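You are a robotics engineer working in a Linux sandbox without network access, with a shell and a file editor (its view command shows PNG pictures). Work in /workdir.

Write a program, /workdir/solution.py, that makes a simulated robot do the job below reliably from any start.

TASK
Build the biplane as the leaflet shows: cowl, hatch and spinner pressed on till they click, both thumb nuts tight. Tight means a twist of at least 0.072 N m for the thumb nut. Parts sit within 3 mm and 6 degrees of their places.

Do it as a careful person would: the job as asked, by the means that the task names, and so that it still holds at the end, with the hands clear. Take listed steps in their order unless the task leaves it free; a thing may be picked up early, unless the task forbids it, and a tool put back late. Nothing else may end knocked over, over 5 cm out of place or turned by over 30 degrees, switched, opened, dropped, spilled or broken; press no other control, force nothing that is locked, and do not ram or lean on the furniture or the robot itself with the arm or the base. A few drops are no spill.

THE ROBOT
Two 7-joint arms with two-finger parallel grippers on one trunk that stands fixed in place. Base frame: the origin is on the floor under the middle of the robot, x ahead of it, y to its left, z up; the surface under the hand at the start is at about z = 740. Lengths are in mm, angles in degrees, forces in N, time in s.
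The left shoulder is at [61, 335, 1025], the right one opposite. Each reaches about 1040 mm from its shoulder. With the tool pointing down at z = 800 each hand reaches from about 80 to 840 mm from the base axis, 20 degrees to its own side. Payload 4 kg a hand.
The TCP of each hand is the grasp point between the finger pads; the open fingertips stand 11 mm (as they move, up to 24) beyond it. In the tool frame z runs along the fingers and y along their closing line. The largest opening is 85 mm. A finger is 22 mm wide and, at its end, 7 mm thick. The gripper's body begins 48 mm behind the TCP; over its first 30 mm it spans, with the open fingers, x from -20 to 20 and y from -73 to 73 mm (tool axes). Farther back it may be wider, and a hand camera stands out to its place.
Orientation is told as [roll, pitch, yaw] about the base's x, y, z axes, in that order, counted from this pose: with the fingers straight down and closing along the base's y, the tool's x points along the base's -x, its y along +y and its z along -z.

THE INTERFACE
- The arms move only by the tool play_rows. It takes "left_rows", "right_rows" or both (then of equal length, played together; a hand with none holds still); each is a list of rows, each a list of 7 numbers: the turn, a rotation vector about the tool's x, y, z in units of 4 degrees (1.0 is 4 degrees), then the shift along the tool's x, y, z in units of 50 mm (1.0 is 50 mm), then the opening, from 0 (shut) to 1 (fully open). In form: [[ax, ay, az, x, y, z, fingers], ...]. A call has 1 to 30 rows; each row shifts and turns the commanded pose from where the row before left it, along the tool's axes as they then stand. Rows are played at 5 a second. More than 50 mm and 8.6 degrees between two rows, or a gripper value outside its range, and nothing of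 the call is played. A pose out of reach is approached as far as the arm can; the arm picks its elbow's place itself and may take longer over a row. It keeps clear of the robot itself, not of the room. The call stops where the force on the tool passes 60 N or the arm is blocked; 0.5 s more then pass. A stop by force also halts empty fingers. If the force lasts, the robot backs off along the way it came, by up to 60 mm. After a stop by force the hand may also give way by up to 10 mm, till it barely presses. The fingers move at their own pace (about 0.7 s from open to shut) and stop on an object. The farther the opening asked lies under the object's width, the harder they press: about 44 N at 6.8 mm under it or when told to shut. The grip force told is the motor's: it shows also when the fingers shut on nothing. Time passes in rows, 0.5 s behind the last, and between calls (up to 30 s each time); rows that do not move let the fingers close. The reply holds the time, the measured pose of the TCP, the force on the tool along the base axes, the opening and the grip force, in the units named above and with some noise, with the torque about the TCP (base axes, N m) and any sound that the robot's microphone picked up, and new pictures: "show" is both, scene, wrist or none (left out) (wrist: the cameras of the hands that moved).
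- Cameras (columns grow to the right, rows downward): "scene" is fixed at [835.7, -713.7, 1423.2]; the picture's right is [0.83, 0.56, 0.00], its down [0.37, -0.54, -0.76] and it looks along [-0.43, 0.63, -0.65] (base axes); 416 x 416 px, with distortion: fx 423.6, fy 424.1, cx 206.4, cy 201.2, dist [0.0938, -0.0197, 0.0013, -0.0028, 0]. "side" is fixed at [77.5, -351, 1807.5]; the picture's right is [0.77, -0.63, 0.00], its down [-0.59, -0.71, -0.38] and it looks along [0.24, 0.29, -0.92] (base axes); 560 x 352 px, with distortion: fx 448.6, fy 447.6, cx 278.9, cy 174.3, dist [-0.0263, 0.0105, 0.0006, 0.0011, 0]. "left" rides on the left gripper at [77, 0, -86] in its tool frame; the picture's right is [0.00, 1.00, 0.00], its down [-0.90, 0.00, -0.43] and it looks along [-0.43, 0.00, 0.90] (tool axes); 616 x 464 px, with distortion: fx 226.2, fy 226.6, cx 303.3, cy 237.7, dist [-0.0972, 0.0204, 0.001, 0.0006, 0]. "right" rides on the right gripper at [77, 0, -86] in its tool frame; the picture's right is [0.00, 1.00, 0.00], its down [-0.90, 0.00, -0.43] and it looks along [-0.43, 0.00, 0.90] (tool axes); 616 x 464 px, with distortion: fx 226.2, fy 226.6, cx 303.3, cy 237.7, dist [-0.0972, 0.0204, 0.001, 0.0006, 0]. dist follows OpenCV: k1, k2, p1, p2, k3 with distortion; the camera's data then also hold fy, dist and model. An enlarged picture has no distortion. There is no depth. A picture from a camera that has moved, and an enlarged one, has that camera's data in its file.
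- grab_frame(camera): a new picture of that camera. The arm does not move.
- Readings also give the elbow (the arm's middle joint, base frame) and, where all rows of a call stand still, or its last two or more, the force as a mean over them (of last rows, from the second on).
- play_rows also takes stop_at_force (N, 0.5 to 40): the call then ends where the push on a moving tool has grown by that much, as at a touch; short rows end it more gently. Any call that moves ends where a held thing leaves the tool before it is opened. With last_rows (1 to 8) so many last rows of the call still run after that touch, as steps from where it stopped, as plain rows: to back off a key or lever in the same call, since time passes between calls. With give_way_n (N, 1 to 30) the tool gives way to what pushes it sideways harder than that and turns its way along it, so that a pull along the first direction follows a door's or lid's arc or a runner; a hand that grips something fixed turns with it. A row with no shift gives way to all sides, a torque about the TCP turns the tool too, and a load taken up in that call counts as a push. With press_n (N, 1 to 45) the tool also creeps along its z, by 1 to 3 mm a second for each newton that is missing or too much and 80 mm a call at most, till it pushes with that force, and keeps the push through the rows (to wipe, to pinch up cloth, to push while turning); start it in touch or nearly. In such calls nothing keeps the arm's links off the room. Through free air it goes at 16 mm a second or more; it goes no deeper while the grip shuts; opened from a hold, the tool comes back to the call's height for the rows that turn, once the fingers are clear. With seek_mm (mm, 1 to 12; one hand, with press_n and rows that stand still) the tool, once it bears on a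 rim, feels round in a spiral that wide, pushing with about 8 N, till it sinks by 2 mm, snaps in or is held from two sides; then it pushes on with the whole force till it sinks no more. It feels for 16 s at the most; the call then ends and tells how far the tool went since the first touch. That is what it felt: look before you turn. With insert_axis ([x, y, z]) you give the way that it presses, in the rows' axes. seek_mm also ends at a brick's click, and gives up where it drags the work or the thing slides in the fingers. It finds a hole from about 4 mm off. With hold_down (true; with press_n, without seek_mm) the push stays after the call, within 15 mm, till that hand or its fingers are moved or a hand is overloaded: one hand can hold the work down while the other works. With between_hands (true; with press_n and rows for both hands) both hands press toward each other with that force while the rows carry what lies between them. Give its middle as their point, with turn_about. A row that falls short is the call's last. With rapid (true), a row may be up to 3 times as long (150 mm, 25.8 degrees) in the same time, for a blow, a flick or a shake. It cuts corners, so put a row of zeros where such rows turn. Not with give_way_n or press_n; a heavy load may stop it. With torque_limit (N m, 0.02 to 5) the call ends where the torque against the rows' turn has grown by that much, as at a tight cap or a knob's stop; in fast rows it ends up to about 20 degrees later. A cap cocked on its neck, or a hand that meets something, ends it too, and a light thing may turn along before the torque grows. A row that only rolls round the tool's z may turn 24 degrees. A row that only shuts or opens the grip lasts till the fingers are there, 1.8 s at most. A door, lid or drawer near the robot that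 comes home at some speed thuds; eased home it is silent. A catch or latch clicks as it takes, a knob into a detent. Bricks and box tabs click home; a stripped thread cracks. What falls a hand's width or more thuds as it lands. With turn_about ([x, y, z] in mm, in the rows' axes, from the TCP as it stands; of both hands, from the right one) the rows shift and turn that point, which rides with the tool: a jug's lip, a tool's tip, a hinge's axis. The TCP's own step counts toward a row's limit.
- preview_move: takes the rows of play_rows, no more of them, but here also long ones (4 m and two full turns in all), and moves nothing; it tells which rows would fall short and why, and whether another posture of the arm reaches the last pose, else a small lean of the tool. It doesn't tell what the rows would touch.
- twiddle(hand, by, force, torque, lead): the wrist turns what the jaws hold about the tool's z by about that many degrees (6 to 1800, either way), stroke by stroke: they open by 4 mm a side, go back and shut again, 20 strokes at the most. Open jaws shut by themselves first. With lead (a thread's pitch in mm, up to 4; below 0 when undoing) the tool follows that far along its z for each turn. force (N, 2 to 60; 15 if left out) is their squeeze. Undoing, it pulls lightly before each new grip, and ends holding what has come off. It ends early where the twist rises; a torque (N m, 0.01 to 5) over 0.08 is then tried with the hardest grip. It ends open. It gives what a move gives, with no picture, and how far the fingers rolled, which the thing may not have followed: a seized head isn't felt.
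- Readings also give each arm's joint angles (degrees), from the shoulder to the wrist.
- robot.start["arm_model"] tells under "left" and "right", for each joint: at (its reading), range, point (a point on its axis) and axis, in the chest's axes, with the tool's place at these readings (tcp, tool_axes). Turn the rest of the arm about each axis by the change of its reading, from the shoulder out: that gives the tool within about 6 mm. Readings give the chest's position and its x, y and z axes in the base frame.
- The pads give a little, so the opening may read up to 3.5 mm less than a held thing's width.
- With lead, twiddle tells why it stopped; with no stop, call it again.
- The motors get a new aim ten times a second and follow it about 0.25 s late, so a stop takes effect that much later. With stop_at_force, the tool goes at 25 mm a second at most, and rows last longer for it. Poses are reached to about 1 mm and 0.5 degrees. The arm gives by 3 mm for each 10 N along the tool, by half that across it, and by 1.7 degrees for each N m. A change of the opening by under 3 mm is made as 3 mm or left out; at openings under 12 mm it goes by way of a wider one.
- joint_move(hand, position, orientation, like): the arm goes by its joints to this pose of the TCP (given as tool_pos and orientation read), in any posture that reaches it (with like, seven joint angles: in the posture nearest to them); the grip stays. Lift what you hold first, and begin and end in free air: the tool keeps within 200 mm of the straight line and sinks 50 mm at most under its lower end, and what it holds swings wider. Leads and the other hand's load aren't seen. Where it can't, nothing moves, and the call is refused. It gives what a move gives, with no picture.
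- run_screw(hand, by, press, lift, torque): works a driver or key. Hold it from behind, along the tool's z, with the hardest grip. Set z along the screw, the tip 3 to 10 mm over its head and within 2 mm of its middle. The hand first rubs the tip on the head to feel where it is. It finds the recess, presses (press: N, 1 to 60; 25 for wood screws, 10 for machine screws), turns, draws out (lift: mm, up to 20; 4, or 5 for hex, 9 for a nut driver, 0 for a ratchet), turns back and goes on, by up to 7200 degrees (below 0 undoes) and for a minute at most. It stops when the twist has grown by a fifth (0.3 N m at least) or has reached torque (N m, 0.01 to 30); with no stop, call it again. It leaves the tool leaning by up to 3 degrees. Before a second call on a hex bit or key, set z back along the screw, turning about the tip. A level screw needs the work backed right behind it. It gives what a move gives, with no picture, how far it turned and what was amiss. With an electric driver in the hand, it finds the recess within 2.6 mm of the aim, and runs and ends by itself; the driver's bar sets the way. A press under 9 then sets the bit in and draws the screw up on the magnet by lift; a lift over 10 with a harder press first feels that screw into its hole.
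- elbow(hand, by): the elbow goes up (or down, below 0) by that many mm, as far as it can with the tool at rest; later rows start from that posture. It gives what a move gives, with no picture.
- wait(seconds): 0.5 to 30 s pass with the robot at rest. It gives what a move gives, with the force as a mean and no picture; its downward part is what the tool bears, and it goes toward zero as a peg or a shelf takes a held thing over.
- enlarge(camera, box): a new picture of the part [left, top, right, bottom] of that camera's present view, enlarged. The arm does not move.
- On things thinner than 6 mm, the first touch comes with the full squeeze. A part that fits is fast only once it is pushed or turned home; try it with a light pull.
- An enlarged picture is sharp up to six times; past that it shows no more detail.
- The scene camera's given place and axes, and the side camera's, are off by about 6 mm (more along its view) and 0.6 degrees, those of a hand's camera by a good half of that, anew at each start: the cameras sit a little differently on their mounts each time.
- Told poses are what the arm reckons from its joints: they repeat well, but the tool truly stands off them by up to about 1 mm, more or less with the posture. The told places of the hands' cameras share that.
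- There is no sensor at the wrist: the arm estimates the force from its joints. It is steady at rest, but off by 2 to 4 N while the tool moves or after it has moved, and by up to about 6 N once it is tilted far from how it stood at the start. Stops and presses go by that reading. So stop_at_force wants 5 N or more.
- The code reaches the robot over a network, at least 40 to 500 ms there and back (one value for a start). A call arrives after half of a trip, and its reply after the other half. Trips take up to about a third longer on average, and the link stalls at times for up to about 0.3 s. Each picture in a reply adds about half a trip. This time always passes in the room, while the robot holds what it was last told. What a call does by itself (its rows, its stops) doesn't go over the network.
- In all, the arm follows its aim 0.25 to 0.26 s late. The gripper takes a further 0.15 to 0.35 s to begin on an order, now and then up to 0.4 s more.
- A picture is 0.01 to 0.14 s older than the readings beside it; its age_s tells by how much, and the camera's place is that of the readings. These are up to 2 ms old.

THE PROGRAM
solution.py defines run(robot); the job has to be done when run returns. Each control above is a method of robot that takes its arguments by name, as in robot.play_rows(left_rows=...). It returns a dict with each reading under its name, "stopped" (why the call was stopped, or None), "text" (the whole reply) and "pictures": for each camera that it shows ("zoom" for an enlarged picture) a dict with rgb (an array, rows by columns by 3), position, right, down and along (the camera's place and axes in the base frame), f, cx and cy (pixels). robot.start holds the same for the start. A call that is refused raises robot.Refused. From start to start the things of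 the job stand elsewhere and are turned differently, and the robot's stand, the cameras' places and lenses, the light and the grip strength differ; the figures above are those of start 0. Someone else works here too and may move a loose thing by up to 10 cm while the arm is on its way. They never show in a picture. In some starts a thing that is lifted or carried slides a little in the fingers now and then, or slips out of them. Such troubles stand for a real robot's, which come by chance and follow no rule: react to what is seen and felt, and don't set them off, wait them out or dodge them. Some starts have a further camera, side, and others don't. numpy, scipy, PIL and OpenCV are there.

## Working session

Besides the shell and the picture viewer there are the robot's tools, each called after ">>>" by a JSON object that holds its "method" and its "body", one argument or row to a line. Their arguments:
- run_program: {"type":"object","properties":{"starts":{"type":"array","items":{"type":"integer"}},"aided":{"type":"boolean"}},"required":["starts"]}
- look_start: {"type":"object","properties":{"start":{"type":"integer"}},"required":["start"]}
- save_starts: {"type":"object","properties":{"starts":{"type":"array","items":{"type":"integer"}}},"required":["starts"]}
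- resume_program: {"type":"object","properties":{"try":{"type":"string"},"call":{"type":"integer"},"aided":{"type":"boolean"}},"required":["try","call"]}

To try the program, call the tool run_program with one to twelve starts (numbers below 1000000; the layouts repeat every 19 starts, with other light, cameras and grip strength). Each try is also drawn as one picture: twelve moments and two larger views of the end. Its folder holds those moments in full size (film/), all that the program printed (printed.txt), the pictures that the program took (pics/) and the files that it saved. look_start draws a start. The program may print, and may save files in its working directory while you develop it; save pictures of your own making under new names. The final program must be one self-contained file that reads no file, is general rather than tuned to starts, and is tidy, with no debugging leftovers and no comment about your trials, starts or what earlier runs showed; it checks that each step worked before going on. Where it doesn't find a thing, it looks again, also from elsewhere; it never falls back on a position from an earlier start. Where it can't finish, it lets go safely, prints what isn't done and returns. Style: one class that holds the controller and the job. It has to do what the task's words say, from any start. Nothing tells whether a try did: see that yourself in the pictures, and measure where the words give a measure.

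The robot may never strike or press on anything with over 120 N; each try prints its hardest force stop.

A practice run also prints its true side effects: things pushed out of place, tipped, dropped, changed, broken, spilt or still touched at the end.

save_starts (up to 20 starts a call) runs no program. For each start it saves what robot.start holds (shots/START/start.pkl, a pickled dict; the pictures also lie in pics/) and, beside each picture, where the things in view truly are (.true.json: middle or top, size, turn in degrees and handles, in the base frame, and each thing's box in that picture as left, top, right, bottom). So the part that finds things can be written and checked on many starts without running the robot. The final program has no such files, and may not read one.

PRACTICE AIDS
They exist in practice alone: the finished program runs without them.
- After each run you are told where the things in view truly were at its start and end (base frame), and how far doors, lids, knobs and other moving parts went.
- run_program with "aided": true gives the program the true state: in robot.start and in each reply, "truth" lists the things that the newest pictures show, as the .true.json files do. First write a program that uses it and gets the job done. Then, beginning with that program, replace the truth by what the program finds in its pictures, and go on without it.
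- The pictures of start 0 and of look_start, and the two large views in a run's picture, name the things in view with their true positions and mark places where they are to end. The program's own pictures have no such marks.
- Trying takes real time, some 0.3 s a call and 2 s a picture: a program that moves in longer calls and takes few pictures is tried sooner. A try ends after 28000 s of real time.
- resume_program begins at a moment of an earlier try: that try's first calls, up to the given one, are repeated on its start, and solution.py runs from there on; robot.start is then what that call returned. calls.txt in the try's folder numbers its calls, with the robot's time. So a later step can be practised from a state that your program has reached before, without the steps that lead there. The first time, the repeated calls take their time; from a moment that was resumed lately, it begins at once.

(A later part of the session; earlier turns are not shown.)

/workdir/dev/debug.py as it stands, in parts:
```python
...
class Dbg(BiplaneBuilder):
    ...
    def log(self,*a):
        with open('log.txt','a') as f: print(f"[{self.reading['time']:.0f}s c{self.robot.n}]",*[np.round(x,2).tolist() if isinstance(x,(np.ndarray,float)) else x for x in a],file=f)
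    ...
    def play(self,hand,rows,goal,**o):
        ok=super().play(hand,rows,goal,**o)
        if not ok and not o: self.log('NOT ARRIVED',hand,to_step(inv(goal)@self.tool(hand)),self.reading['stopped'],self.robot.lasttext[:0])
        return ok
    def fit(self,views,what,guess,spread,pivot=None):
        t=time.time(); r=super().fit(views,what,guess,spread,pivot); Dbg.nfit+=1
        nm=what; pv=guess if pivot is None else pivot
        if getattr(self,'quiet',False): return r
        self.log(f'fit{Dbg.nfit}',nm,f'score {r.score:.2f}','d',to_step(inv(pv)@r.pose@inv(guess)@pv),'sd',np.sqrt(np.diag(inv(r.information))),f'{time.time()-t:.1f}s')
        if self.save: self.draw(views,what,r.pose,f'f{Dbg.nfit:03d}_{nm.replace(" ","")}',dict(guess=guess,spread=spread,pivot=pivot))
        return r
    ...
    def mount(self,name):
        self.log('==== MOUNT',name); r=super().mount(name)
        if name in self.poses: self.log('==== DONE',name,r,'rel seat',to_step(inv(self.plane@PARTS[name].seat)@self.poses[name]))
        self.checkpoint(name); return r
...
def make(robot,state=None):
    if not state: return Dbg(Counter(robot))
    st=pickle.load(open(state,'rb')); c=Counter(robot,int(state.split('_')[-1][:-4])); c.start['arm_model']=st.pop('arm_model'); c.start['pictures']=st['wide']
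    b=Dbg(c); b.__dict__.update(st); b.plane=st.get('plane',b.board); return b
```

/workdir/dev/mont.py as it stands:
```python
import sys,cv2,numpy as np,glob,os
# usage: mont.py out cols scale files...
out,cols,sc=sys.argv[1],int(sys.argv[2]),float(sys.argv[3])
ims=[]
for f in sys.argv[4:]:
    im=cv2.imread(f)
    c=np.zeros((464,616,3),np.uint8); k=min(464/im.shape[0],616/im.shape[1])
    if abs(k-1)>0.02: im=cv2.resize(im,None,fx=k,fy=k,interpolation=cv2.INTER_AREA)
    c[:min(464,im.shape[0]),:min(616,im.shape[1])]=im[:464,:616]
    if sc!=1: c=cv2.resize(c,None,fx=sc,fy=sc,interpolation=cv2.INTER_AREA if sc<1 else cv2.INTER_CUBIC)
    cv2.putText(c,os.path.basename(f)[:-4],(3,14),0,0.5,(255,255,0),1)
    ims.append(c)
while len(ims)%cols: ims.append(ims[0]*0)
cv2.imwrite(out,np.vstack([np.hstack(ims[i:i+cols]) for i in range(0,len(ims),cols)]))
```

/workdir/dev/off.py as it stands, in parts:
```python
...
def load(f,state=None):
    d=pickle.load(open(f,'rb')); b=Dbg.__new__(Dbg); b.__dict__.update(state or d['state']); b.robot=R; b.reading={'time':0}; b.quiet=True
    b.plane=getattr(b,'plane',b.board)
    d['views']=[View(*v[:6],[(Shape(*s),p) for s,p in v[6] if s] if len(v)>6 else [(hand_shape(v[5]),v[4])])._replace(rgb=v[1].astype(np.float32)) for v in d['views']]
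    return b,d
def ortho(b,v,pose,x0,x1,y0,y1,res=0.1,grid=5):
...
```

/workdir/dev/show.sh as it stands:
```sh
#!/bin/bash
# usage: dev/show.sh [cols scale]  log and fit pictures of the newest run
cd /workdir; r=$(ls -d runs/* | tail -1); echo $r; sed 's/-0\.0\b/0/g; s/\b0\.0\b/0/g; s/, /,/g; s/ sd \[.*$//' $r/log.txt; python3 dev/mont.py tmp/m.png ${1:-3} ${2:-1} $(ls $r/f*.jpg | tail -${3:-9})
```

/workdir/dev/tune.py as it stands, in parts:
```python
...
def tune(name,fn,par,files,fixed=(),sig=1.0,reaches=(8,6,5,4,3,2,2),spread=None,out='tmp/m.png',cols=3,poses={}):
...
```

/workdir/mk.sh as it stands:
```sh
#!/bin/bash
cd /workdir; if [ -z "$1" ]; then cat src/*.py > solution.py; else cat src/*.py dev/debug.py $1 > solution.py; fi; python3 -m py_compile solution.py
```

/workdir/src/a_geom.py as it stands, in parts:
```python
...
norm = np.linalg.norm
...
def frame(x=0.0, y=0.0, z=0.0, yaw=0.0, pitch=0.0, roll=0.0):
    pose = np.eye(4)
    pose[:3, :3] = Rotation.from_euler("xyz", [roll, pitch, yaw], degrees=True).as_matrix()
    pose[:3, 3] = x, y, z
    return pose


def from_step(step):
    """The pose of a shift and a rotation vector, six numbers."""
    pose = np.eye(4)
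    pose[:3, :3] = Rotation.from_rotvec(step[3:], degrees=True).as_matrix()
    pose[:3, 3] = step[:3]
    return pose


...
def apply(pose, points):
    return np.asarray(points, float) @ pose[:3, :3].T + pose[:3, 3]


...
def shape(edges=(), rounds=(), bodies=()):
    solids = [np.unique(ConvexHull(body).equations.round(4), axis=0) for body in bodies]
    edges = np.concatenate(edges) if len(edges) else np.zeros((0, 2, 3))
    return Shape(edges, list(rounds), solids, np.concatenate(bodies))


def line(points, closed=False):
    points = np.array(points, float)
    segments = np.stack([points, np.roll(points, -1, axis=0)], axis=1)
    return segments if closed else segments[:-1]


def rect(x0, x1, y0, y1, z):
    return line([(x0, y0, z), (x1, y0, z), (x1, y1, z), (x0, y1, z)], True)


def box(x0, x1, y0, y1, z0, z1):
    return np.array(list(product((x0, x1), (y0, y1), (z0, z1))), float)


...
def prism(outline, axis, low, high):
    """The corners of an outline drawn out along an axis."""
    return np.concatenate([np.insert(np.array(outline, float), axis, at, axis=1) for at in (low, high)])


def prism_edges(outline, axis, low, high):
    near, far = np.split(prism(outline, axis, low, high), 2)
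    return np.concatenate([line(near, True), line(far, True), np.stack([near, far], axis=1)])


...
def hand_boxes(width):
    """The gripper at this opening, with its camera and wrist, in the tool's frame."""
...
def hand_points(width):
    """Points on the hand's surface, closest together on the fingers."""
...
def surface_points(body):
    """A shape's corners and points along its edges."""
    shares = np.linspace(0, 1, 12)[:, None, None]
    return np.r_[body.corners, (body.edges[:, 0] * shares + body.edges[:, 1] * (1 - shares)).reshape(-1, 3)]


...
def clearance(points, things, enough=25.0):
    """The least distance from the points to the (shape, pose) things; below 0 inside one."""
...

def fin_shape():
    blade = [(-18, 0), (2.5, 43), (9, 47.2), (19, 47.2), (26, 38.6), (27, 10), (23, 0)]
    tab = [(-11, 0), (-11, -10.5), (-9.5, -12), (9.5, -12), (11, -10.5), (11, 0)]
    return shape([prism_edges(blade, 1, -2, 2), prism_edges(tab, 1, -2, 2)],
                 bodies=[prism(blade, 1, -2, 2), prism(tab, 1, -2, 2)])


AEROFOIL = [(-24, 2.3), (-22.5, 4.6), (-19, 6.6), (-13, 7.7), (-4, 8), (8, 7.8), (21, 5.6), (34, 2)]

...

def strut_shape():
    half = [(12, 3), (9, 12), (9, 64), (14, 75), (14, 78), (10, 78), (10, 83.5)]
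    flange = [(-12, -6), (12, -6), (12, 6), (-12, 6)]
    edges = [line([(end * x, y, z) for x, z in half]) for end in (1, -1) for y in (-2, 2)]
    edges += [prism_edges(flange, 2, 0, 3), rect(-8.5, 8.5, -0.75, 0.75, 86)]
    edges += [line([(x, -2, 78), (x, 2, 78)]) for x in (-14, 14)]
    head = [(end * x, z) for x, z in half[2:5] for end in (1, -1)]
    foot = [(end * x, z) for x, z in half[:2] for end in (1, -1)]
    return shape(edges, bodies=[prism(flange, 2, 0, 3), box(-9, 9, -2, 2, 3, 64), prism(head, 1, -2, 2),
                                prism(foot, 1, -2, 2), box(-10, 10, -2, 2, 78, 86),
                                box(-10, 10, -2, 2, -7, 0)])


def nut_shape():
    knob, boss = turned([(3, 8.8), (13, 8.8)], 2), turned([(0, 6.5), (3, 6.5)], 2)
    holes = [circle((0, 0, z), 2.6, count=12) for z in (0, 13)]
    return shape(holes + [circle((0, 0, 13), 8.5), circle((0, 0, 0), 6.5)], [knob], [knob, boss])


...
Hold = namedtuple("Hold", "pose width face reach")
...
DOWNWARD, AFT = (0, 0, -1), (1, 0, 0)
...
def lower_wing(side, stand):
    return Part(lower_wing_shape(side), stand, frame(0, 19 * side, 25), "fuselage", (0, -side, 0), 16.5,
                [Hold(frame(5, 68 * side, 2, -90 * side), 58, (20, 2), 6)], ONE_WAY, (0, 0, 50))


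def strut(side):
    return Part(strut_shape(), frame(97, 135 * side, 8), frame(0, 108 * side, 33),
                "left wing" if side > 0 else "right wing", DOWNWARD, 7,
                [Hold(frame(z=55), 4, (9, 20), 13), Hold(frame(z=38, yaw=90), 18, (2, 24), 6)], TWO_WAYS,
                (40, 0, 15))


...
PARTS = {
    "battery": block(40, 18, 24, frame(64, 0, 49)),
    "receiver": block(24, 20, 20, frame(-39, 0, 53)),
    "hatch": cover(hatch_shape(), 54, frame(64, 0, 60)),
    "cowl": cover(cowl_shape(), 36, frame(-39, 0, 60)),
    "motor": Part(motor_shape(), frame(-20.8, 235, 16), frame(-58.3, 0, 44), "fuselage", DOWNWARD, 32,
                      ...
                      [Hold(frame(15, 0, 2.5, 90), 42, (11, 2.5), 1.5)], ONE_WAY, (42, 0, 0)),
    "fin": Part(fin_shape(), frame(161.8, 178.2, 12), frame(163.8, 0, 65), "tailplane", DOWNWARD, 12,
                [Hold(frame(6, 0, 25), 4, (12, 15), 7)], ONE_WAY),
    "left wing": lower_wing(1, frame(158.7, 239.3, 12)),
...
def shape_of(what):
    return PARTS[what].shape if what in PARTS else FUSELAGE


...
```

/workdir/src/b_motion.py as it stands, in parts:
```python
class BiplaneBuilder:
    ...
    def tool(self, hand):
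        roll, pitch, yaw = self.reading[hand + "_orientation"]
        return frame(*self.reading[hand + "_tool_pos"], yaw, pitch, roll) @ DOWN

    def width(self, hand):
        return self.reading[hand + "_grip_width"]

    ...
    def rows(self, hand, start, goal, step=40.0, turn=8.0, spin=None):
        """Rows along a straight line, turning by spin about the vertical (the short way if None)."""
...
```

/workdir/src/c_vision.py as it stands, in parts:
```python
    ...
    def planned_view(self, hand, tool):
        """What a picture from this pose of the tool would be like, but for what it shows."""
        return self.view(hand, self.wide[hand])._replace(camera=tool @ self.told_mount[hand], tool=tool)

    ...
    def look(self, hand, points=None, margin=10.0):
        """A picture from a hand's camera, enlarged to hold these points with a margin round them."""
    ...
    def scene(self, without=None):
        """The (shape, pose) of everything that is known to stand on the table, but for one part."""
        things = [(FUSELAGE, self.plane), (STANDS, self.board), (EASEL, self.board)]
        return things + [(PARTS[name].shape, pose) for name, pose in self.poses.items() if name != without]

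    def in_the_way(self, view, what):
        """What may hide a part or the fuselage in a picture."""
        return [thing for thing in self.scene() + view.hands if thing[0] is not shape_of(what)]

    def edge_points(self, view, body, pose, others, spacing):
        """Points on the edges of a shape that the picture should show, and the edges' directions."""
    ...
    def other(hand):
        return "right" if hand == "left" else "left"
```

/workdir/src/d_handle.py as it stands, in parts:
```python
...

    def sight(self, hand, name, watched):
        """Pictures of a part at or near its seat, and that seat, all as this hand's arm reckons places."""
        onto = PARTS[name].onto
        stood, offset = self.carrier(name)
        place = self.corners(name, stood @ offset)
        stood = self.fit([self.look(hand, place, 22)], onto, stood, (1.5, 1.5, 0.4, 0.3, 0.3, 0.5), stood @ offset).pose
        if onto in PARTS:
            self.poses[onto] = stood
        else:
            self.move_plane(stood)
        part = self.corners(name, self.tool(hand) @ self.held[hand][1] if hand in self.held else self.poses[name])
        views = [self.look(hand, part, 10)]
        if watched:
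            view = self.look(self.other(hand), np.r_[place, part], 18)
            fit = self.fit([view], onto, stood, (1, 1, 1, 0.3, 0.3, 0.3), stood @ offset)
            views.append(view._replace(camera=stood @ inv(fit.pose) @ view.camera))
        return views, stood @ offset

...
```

View /workdir/tmp/m.png

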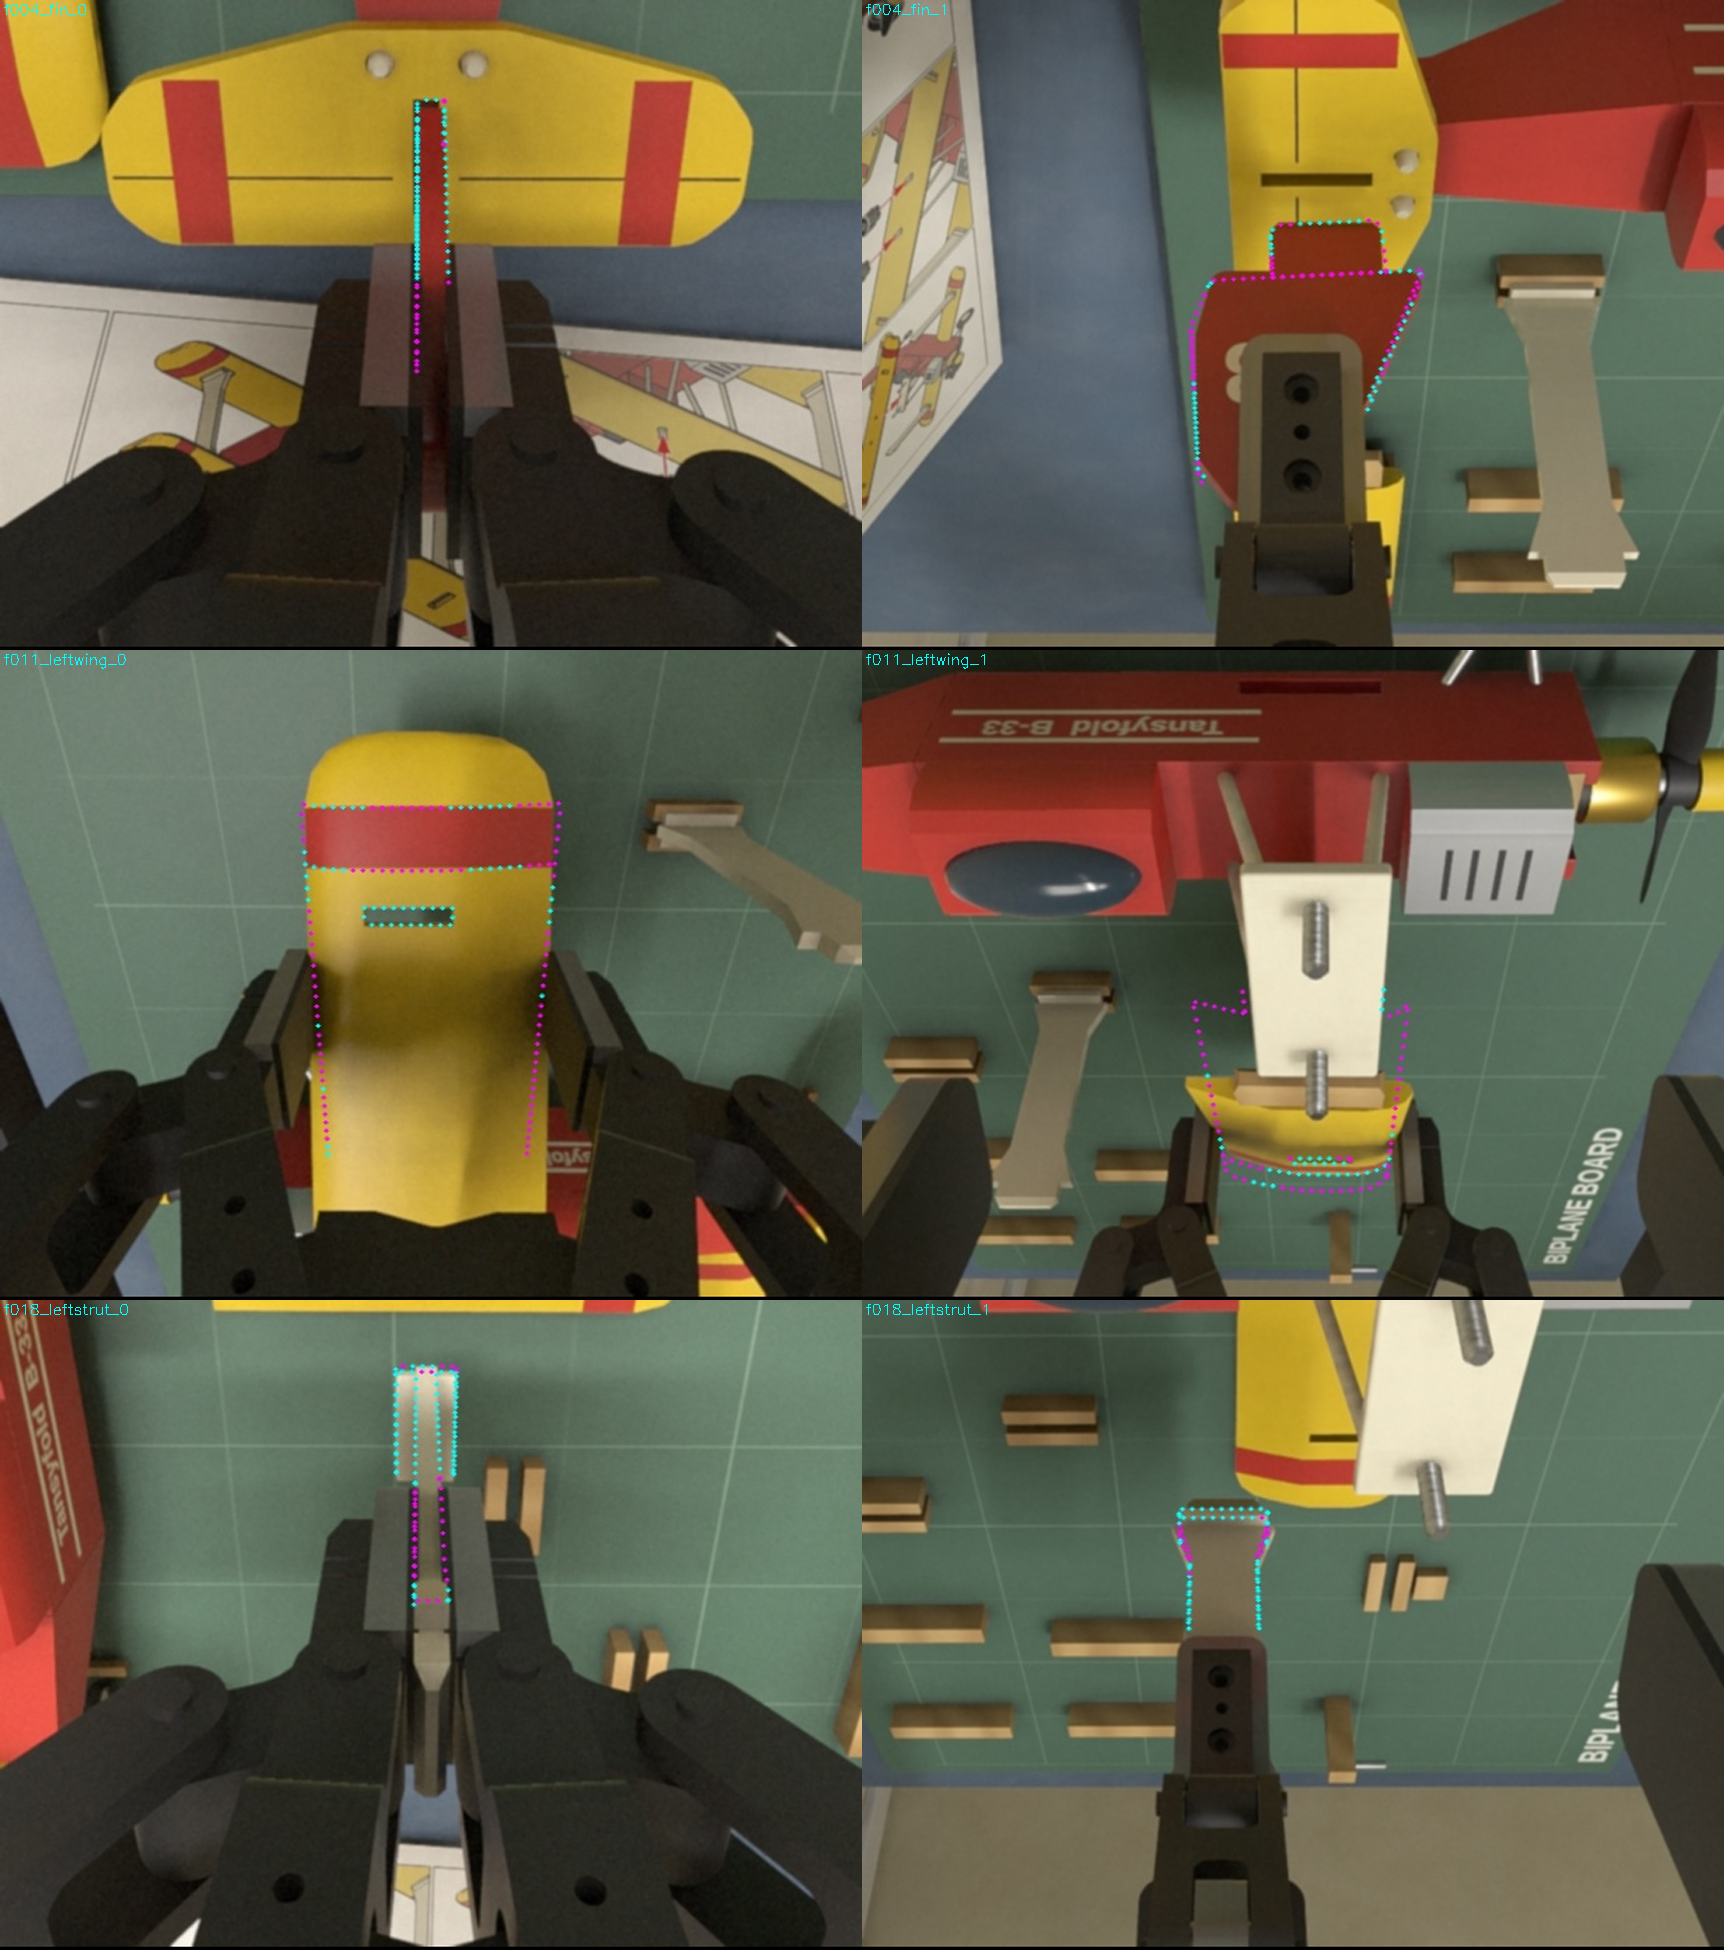

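```bash
cd /workdir && cat > tmp/a.py <<'E'
exec(open('/workdir/dev/off.py').read())
b,d=load('runs/018_start0/f004_fin.pkl'); v=d['views'][1]
a=ortho(b,v,d['guess']@frame(y=-2,roll=90),-25,35,-20,55,0.1)[::-1]
a=ortho(b,v,d['guess']@frame(y=-2,roll=-90),-25,35,-55,20,0.1)
b,d=load('runs/018_start0/f018_leftstrut.pkl'); v=d['views'][1]
c=ortho(b,v,d['guess']@frame(y=-2,roll=-90),-25,35,-55,20,0.1)
cv2.imwrite('tmp/m.png',np.hstack([a,c]))
E
python3 tmp/a.py; python3 - <<'E'
import json
for t in json.load(open('/workdir/shots/0/pics/000_side.true.json'))['things']: print({k:v for k,v in t.items() if k not in('box',)})
E
```

```text
{'name': 'lower wing', 'centre': [543.0, 232.0, 768.0], 'size': [147.0, 58.0, 8.0], 'yaw': -90.0, 'tilt': 0, 'foot_top_z': [764.0, 772.0]}
{'name': 'lower wing', 'centre': [463.0, -361.0, 768.0], 'size': [147.0, 58.0, 8.0], 'yaw': -90.0, 'tilt': 0, 'foot_top_z': [764.0, 772.0]}
{'name': 'wing strut', 'centre': [476.0, 70.0, 799.0], 'size': [12.0, 28.0, 93.0], 'yaw': -90.0, 'tilt': 0, 'foot_top_z': [753.0, 846.0]}
{'name': 'wing strut', 'centre': [476.0, -200.0, 799.0], 'size': [12.0, 28.0, 93.0], 'yaw': -90.0, 'tilt': 0, 'foot_top_z': [753.0, 846.0]}
{'name': 'upper wing', 'centre': [543.0, -305.0, 768.0], 'size': [330.0, 58.0, 8.0], 'yaw': -90.0, 'tilt': 0, 'foot_top_z': [764.0, 772.0]}
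{'name': 'tailplane', 'centre': [464.0, 240.0, 766.0], 'size': [116.0, 42.0, 5.0], 'yaw': -90.0, 'tilt': 0, 'foot_top_z': [764.0, 769.0]}
{'name': 'tail fin', 'centre': [545.0, 114.0, 781.0], 'size': [4.0, 45.0, 59.0], 'yaw': -90.0, 'tilt': 2, 'foot_top_z': [752.0, 811.0]}
{'name': 'micro receiver', 'centre': [249.0, 130.0, 762.0], 'size': [20.0, 24.0, 20.0], 'yaw': 160.0, 'tilt': 0, 'foot_top_z': [752.0, 772.0]}
{'name': 'two-cell battery', 'centre': [358.0, -392.0, 764.0], 'size': [18.0, 40.0, 24.0], 'yaw': -167.0, 'tilt': 0, 'foot_top_z': [752.0, 776.0]}
{'name': 'nose motor', 'centre': [337.0, 170.0, 768.0], 'size': [30.0, 32.0, 42.0], 'yaw': -90.0, 'tilt': 90, 'foot_top_z': [752.0, 784.0]}
{'name': 'small propeller', 'centre': [359.0, 270.0, 782.0], 'size': [80.0, 14.0, 8.0], 'yaw': -90.0, 'tilt': 90, 'foot_top_z': [775.0, 789.0]}
{'name': 'thumb nut', 'centre': [276.0, -262.0, 758.0], 'size': [18.0, 18.0, 13.0], 'yaw': 121.0, 'tilt': 0, 'foot_top_z': [752.0, 765.0]}
{'name': 'thumb nut', 'centre': [285.0, -307.0, 758.0], 'size': [18.0, 18.0, 13.0], 'yaw': 47.0, 'tilt': 0, 'foot_top_z': [752.0, 765.0]}
{'name': 'top cowl', 'centre': [555.0, 23.0, 761.0], 'size': [38.0, 36.0, 18.0], 'yaw': -97.0, 'tilt': 0, 'foot_top_z': [752.0, 770.0]}
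{'name': 'canopy hatch', 'centre': [378.0, -231.0, 766.0], 'size': [38.0, 54.0, 27.0], 'yaw': -68.0, 'tilt': 0, 'foot_top_z': [752.0, 779.0]}
{'name': 'spinner cone', 'centre': [319.0, -405.0, 781.0], 'size': [16.0, 16.0, 18.0], 'yaw': -90.0, 'tilt': 94, 'foot_top_z': [773.0, 790.0]}
```

View /workdir/tmp/m.png

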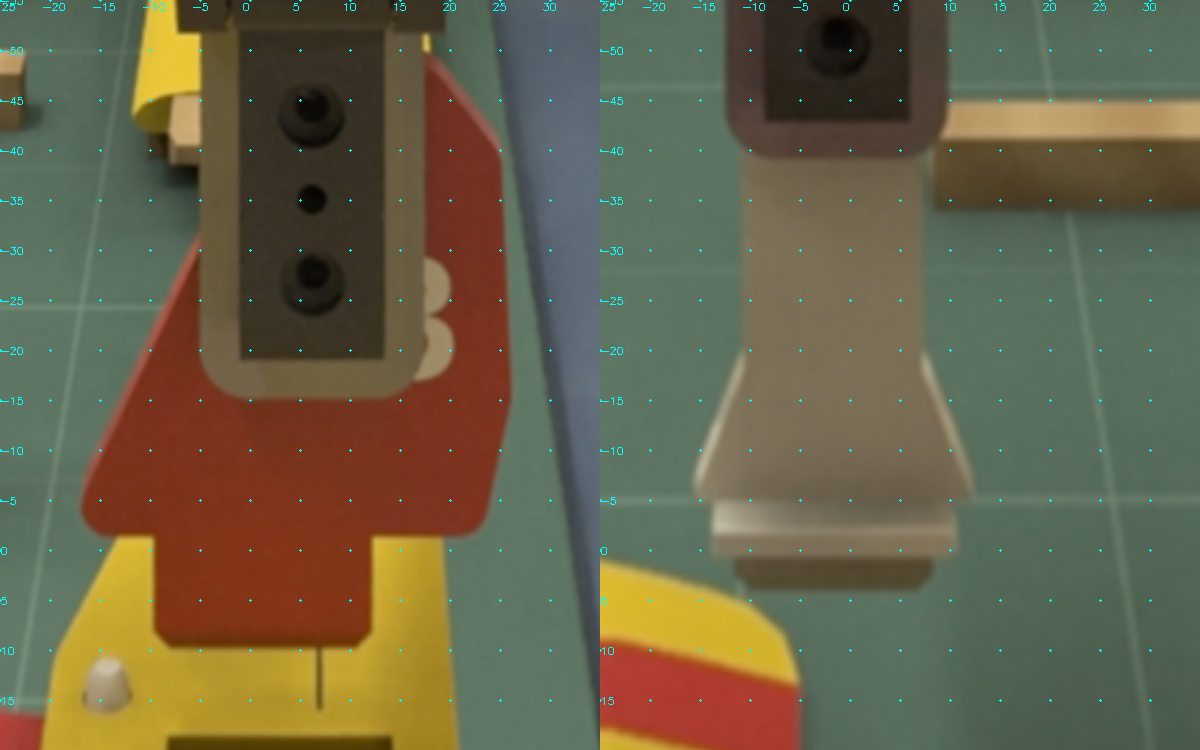

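```bash
cd /workdir && cat > tmp/a.py <<'E'
exec(open('/workdir/dev/tune.py').read())
def fn(p):
    blade=[(-11,0),(p.a,0),(p.b,p.bz),(p.c,p.cz),(p.d,p.dz),(p.e,p.h),(p.f,p.h),(p.g,p.gz),(p.i,p.iz),(p.j,p.jz),(p.k,0),(11,0)]
    tab=[(11,0),(11,p.t+1.5),(9.5,p.t),(-9.5,p.t),(-11,p.t+1.5),(-11,0)]
    return shape([prism_edges(blade+tab[1:-1],1,-2,2)],bodies=[prism(blade,1,-2,2),prism(tab,1,-2,2)])
par=dict(a=-15.5,b=-17.6,bz=1.2,c=-18.1,cz=4,d=1,dz=43,e=8,f=17,h=47.5,g=24,gz=37.6,i=25,iz=14,j=22.3,jz=2,k=20,t=-11.2)
fs=['runs/018_start0/f004_fin.pkl']+sorted(glob.glob('runs/017_start0/f*_fin.pkl')); print(fs)
b,d=load(fs[0])
tune('fin',fn,par,fs[:1],poses={0:d['guess']@frame(1.25,0,1.4)},cols=2)
E
python3 tmp/a.py; ls runs/*/*fin*.jpg runs/00*/pics | head -40
```

```text
['runs/018_start0/f004_fin.pkl', 'runs/017_start0/f009_fin.pkl', 'runs/017_start0/f010_fin.pkl', 'runs/017_start0/f012_fin.pkl']
a=-15.57? b=-17.75 bz=1.19? c=-18.47 cz=3.14 d=0.81 dz=43.09? e=8.00? f=17.03? h=47.45? g=24.20 gz=37.65 i=25.09 iz=14.22? j=22.37 jz=1.82? k=20.25? t=-10.98
scores [0.61 0.97]
0 board [164.79  -0.66  89.08  -1.08  -0.62  -0.67] tool [ 4.79 -0.36 40.82]
runs/016_start0/f009_fin_0.jpg
runs/016_start0/f010_fin_0.jpg
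runs/016_start0/f012_fin_0.jpg
runs/017_start0/f009_fin_0.jpg
runs/017_start0/f010_fin_0.jpg
runs/017_start0/f012_fin_0.jpg
runs/018_start0/f001_fin_0.jpg
runs/018_start0/f004_fin_0.jpg
runs/018_start0/f004_fin_1.jpg
runs/018_start0/f007_fin_0.jpg
runs/018_start0/f007_fin_1.jpg

runs/002_start0/pics:
000_left.json
000_left.png
000_right.json
000_right.png
000_scene.json
000_scene.png
000_side.json
000_side.png
001_zoom.json
001_zoom.png

runs/003_start0/pics:
000_left.json
000_left.png
000_right.json
000_right.png
000_scene.json
000_scene.png
000_side.json
000_side.png
003_left.json
003_left.png
004_zoom.json
004_zoom.png

runs/004_start0/pics:
000_left.json
```

```bash
cd /workdir && r=runs/017_start0; python3 dev/mont.py tmp/m.png 3 1 tmp/t_0_0.jpg tmp/t_0_1.jpg $r/f009_fin_0.jpg $r/f012_fin_0.jpg runs/018_start0/f001_fin_0.jpg runs/018_start0/f008_leftwing_0.jpg
```

```text
(no output)
```

View /workdir/tmp/m.png

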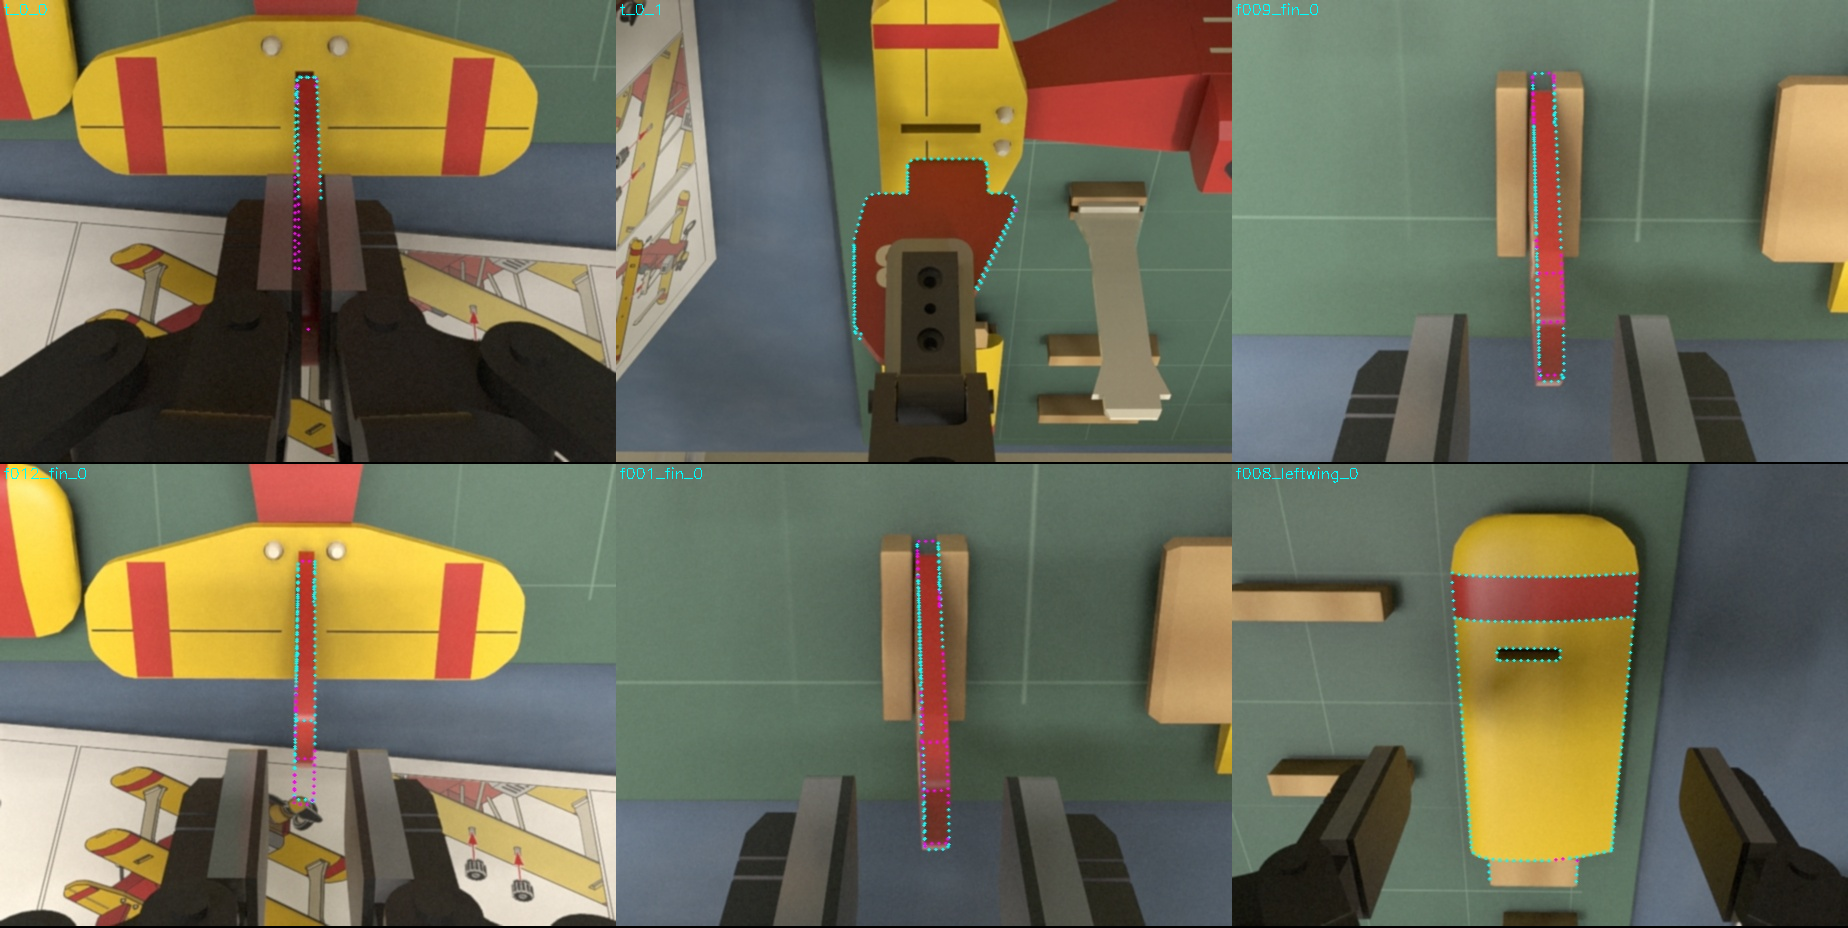

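```bash
cd /workdir && python3 - <<'E'
import re
s=open('src/a_geom.py').read()
a=s.index('def fin_shape'); b=s.index('AEROFOIL =')
s=s[:a]+'''def fin_shape():
    blade = [(-15.6, 0), (-17.8, 1.2), (-18.5, 3.1), (0.8, 43.1), (8, 47.8), (17, 47.8), (24.2, 37.7),
             (25.1, 14.2), (22.4, 1.8), (20.2, 0)]
    tab = [(11, 0), (11, -9.5), (9.5, -11), (-9.5, -11), (-11, -9.5), (-11, 0)]
    return shape([prism_edges(blade + tab, 1, -2, 2)], bodies=[prism(blade, 1, -2, 2), prism(tab, 1, -2, 2)])


'''+s[b:]
a=s.index('def strut_shape'); b=s.index('def nut_shape')
s=s[:a]+'''def strut_shape():
    foot, head = [(14, 3), (9, 17)], [(9, 64), (14, 75), (14, 78)]
    lower_tab, upper_tab = [(8.5, -7), (10, -4.8), (10, 0)], [(10, 78), (10, 83.5)]
    flange = [(-12, -6), (12, -6), (12, 6), (-12, 6)]
    edges = [line([(end * x, y, z) for x, z in half])
             for half in (foot + head + upper_tab, lower_tab) for end in (1, -1) for y in (-2, 2)]
    edges += [prism_edges(flange, 2, 0, 3), rect(-8.5, 8.5, -0.75, 0.75, 86), rect(-8.5, 8.5, -0.75, 0.75, -7)]
    edges += [line([(x, -2, 78), (x, 2, 78)]) for x in (-14, 14)]
    flares = [prism([(end * x, z) for x, z in half for end in (1, -1)], 1, -2, 2) for half in (foot, head)]
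    return shape(edges, bodies=[prism(flange, 2, 0, 3), box(-9, 9, -2, 2, 3, 64), *flares,
                                box(-10, 10, -2, 2, 78, 86), box(-10, 10, -2, 2, -7, 0)])


'''+s[b:]
s=s.replace('''frame(161.8, 178.2, 12), frame(163.8, 0, 65), "tailplane", DOWNWARD, 12,
                [Hold(frame(6, 0, 25)''','''frame(163.2, 178.6, 11), frame(166.1, 0, 65), "tailplane", DOWNWARD, 11,
                [Hold(frame(5, 0, 25)''')
s=s.replace("ONE_WAY, (0, 0, 50))","ONE_WAY, (-45, 10 * side, 45))")
s=s.replace("frame(97, 135 * side, 8)","frame(97, 135 * side, 8)")
open('src/a_geom.py','w').write(s)
s=open('src/d_handle.py').read()
s=s.replace('''    def sight(self, hand, name, watched):''','''    def landmarks(self, hand, what, pose, near):
        """The 50 mm or so of a thing's edges that a hand's camera sees nearest to a place, and as much again
        of any that lie farther off."""
        view = self.planned_view(hand, self.tool(hand))
        points = apply(pose, self.edge_points(view, shape_of(what), pose, self.in_the_way(view, what), 1)[0])
        return points[np.argsort(norm(points - near, axis=1))[:260]] if len(points) else None

    def sight(self, hand, name, watched):''')
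s=s.replace("stood = self.fit([self.look(hand, place, 22)], onto,","view = self.look(hand, self.landmarks(hand, onto, stood, place.mean(axis=0)), 8)\n        stood = self.fit([view], onto,")
s=s.replace("view = self.look(self.other(hand), np.r_[place, part], 18)","marks = self.landmarks(self.other(hand), onto, stood, place.mean(axis=0))\n            view = self.look(self.other(hand), part if marks is None else np.r_[marks, part], 10)")
open('src/d_handle.py','w').write(s)
s=open('dev/debug.py').read()
s=s.replace('''        ok=super().play(hand,rows,goal,**o)
''','''        if not o and self.board is not None and len(rows)>1 and any(abs(v)>1e-6 for v in rows[0][:6]): self.check_path(hand,rows)
        ok=super().play(hand,rows,goal,**o)
''')
s=s.replace('''    def fit(self,''','''    def check_path(self,hand,rows):
        t=self.aim[hand]; o=self.other(hand); worst=(9,); pts=hand_points(round(max(self.opening[hand],self.width(hand))))
        busy=[(shape(bodies=[box(*l) for l in hand_boxes(self.width(o))]),self.tool(o))]
        for i,r in enumerate(rows):
            t=t@from_step(np.r_[np.array(r[3:6])*50,np.array(r[:3])*4])
            if t[2,3]<self.board[2,3]+230: worst=min(worst,(clearance(apply(t,pts),self.scene(),3),i,'hand'))
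            worst=min(worst,(clearance(apply(t,pts[::5]),busy,15)-10,i,'other hand'))
            if hand in self.held and i>2 and t[2,3]<self.board[2,3]+230: worst=min(worst,(clearance(apply(t@self.held[hand][1],surface_points(PARTS[self.held[hand][0]].shape)),self.scene(),3),i,'load'))
        if worst[0]<0.3: self.log('!! PATH',hand,*worst,'of',len(rows))
    def fit(self,''',1)
open('dev/debug.py','w').write(s)
E
cat > dev/r3.py <<'E'
def run(robot):
    b=make(robot,'/workdir/runs/017_start0/state_277.pkl')
    for n in ['fin','left wing','right wing']:
        b.poses[n]=b.board@PARTS[n].stand
        if not b.mount(n): break
E
./mk.sh dev/r3.py
```

```text
(no output)
```

>>> {"method": "resume_program", "body": {
  "try": "runs/017_start0",
  "call": 277
}}

```text
start 0: the program ran to its end; ended at 530 s after 102 calls; force stops 0; side effects: none; picture: runs/019_start0/film.png
truly, at the start (base frame, mm): lower wing middle [543.0, 232.0, 768.0], turned -90.0 degrees; lower wing middle [463.0, -361.0, 768.0], turned -90.0 degrees; wing strut middle [476.0, 70.0, 799.0], turned -90.0 degrees; wing strut middle [476.0, -200.0, 799.0], turned -90.0 degrees; upper wing middle [543.0, -305.0, 768.0], turned -90.0 degrees; tailplane middle [464.0, 240.0, 766.0], turned -90.0 degrees; tail fin middle [545.0, 114.0, 781.0], turned -90.0 degrees; micro receiver middle [249.0, 130.0, 762.0], turned 160.0 degrees; two-cell battery middle [358.0, -392.0, 764.0], turned -167.0 degrees; nose motor middle [337.0, 170.0, 768.0], turned -90.0 degrees; small propeller middle [359.0, 270.0, 782.0], turned -90.0 degrees; thumb nut middle [276.0, -262.0, 758.0], turned 121.0 degrees; thumb nut middle [285.0, -307.0, 758.0], turned 47.0 degrees; top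 cowl middle [555.0, 23.0, 761.0], turned -97.0 degrees; canopy hatch middle [378.0, -231.0, 766.0], turned -68.0 degrees; spinner cone middle [319.0, -405.0, 781.0], turned -90.0 degrees
truly, at the end (base frame, mm): lower wing middle [384.0, 13.0, 780.0], turned -90.0 degrees; lower wing middle [385.0, -139.0, 780.0], turned -90.0 degrees; wing strut middle [476.0, 70.0, 799.0], turned -90.0 degrees; wing strut middle [476.0, -200.0, 799.0], turned -90.0 degrees; upper wing middle [543.0, -305.0, 768.0], turned -90.0 degrees; tailplane middle [543.0, -63.0, 814.0], turned -90.0 degrees; tail fin middle [548.0, -63.0, 834.0], turned -90.0 degrees; nose motor middle [300.0, -64.0, 796.0], turned -90.0 degrees; small propeller middle [289.0, -64.0, 795.0], turned -90.0 degrees; thumb nut middle [276.0, -262.0, 758.0], turned 121.0 degrees; thumb nut middle [285.0, -307.0, 758.0], turned 47.0 degrees; top cowl middle [341.0, -63.0, 821.0], turned -90.0 degrees; canopy hatch middle [444.0, -63.0, 826.0], turned -90.0 degrees; spinner cone middle [275.0, -64.0, 795.0], turned -90.0 degrees; biplane fuselage middle [437.0, -63.0, 816.0], turned -90.0 degrees; biplane board middle [408.0, -65.0, 764.0], turned -90.0 degrees
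```

```bash
cd /workdir && dev/show.sh 4 0.8 16
```

```text
runs/019_start0
[391s c277] ==== MOUNT fin
[399s c282] PLAN fin left grip [5.0,0,18.0,0,0,0] gap 16 10 from [163.2,178.6,11.0,0,0,0] 2.7s
[405s c285] fit1 fin score 0.69 d [2.05,0.93,0.01,-0.13,0.01,1.46]
[410s c288] fingers left 0 -> 4.1 39.4 F [0,-4.2,0.4]
[418s c293] watch True [170.61,-165.32,200.19] [-0.1,-21.4,90.1]
[419s c295] fit2 tailplane score 0.99 d [-0.09,0.31,-0.22,0.1,-0.11,-0.11]
[419s c297] fit3 tailplane score 1.00 d [-0.96,-1.23,-0.51,0.11,-0.08,0.19]
[419s c297] fit4 fin score 0.87 d [0.93,0.14,-2.17,0.13,-0.28,-0.02]
[430s c304] push 6 free left [0.15,-0.01,-3.68] dF [-1.7,-0.3,5.4] w 4.1
[431s c305] RELEASE fin rel seat [0.66,-0.62,1.22,-0.13,0.32,-0.14]
[433s c306] fingers left 14 -> 14.0 0.1 F [0.2,-1.0,0.6]
[436s c309] fit5 tailplane score 1.00 d [0.07,-0.03,-0.01,0.09,-0.1,-0.14]
[436s c311] fit6 tailplane score 0.98 d [-0.95,-1.11,-0.52,0.11,-0.03,0.14]
[436s c311] fit7 fin score 0.83 d [-0.1,0.2,-0.02,0.07,-0.47,0.02]
[436s c311] ==== DONE fin True rel seat [0.73,-0.64,1.28,-0.09,-0.47,-0.22]
[436s c311] CHECKPOINT fin call 311
[436s c311] ==== MOUNT left wing
[440s c315] PLAN left wing left grip [5.0,68.0,-4.0,0,0,-90.0] gap 16 10 from [158.7,239.3,12.0,0,0,0] 1.4s
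[450s c318]   resync [0.61,-0.71,-1.43,-0.1,0.1,0.06]
[450s c319] fit8 left wing score 0.99 d [1.07,0.54,0.91,0.25,-0.16,-0.08]
[455s c322] fingers left 0 -> 58.1 43.9 F [0.4,-0.3,-0.2]
[464s c327] watch True [-44.46,-40.44,178.65] [0,-21.8,90.0]
[465s c328]   resync [-0.97,0.88,0.87,0.2,-0.1,-0.14]
[465s c329] fit9 fuselage score 0.92 d [0,-1.79,0.15,0,-0.02,-0.04]
[465s c331] fit10 fuselage score 0.84 d [0.23,0.88,-0.05,0.02,-0.1,0.06]
[465s c331] fit11 left wing score 0.85 d [-1.63,-0.37,1.12,0.38,-0.11,-0.23]
[480s c339] push 6 stopped left [-0.25,-3.1,-0.15] dF [-1.6,0.5,-1.6] w 58.1
[480s c340] RELEASE left wing rel seat [0.39,-0.91,0.3,-0.01,-0.12,0]
[482s c341] fingers left 68 -> 68.3 0 F [-0.8,0,0]
[485s c344] fit12 fuselage score 0.97 d [0.43,-0.63,0.02,-0.03,-0.14,-0.36]
[485s c346] fit13 fuselage score 0.89 d [0.09,0.75,0.07,0.16,0.04,0.14]
[485s c346] fit14 left wing score 0.82 d [0.04,0.46,0.77,-1.73,-0.32,0.15]
[485s c346] ==== DONE left wing True rel seat [-0.02,0.48,0.79,-1.76,-0.47,0.15]
[485s c346] CHECKPOINT left wing call 346
[485s c346] ==== MOUNT right wing
[490s c350] PLAN right wing right grip [5.0,-68.0,-4.0,0,0,90.0] gap 16 10 from [79.0,-239.2,12.0,0,0,0] 1.7s
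[494s c353] fit15 right wing score 0.98 d [-1.33,0.05,0.67,-0.29,-0.14,0]
[500s c356] fingers right 0 -> 58.1 43.7 F [0.9,-1.0,-1.5]
[510s c361] watch True [-45.54,37.83,177.96] [0,-22.0,-89.7]
[511s c363] fit16 fuselage score 0.68 d [0,1.57,0.14,0,-0.01,0.03]
[511s c365] fit17 fuselage score 0.94 d [0.59,-0.85,0.63,0.12,-0.05,-0.02]
[511s c365] fit18 right wing score 0.84 d [-0.64,0.17,0.29,0.44,-0.09,0.22]
[524s c372] push 6 free left [-0.42,0.84,-0.1] dF [-1.1,-2.5,-0.2] w 58.1
[524s c373] RELEASE right wing rel seat [0.29,3.26,0.23,-0.01,-0.04,0.09]
[526s c374] fingers right 68 -> 68.3 0.2 F [0.8,-0.9,-0.4]
[529s c377] fit19 fuselage score 0.96 d [0.02,3.57,0.16,0.09,-0.09,0.25]
[529s c379] fit20 fuselage score 0.95 d [0.78,-0.67,0.55,-0.19,-0.01,0.03]
[529s c379] fit21 right wing score 0.98 d [0.21,-0.26,0.57,1.43,0.05,0.24]
[529s c379] ==== DONE right wing True rel seat [0.17,-0.3,0.73,1.52,-0.04,0.24]
[529s c379] CHECKPOINT right wing call 379
```

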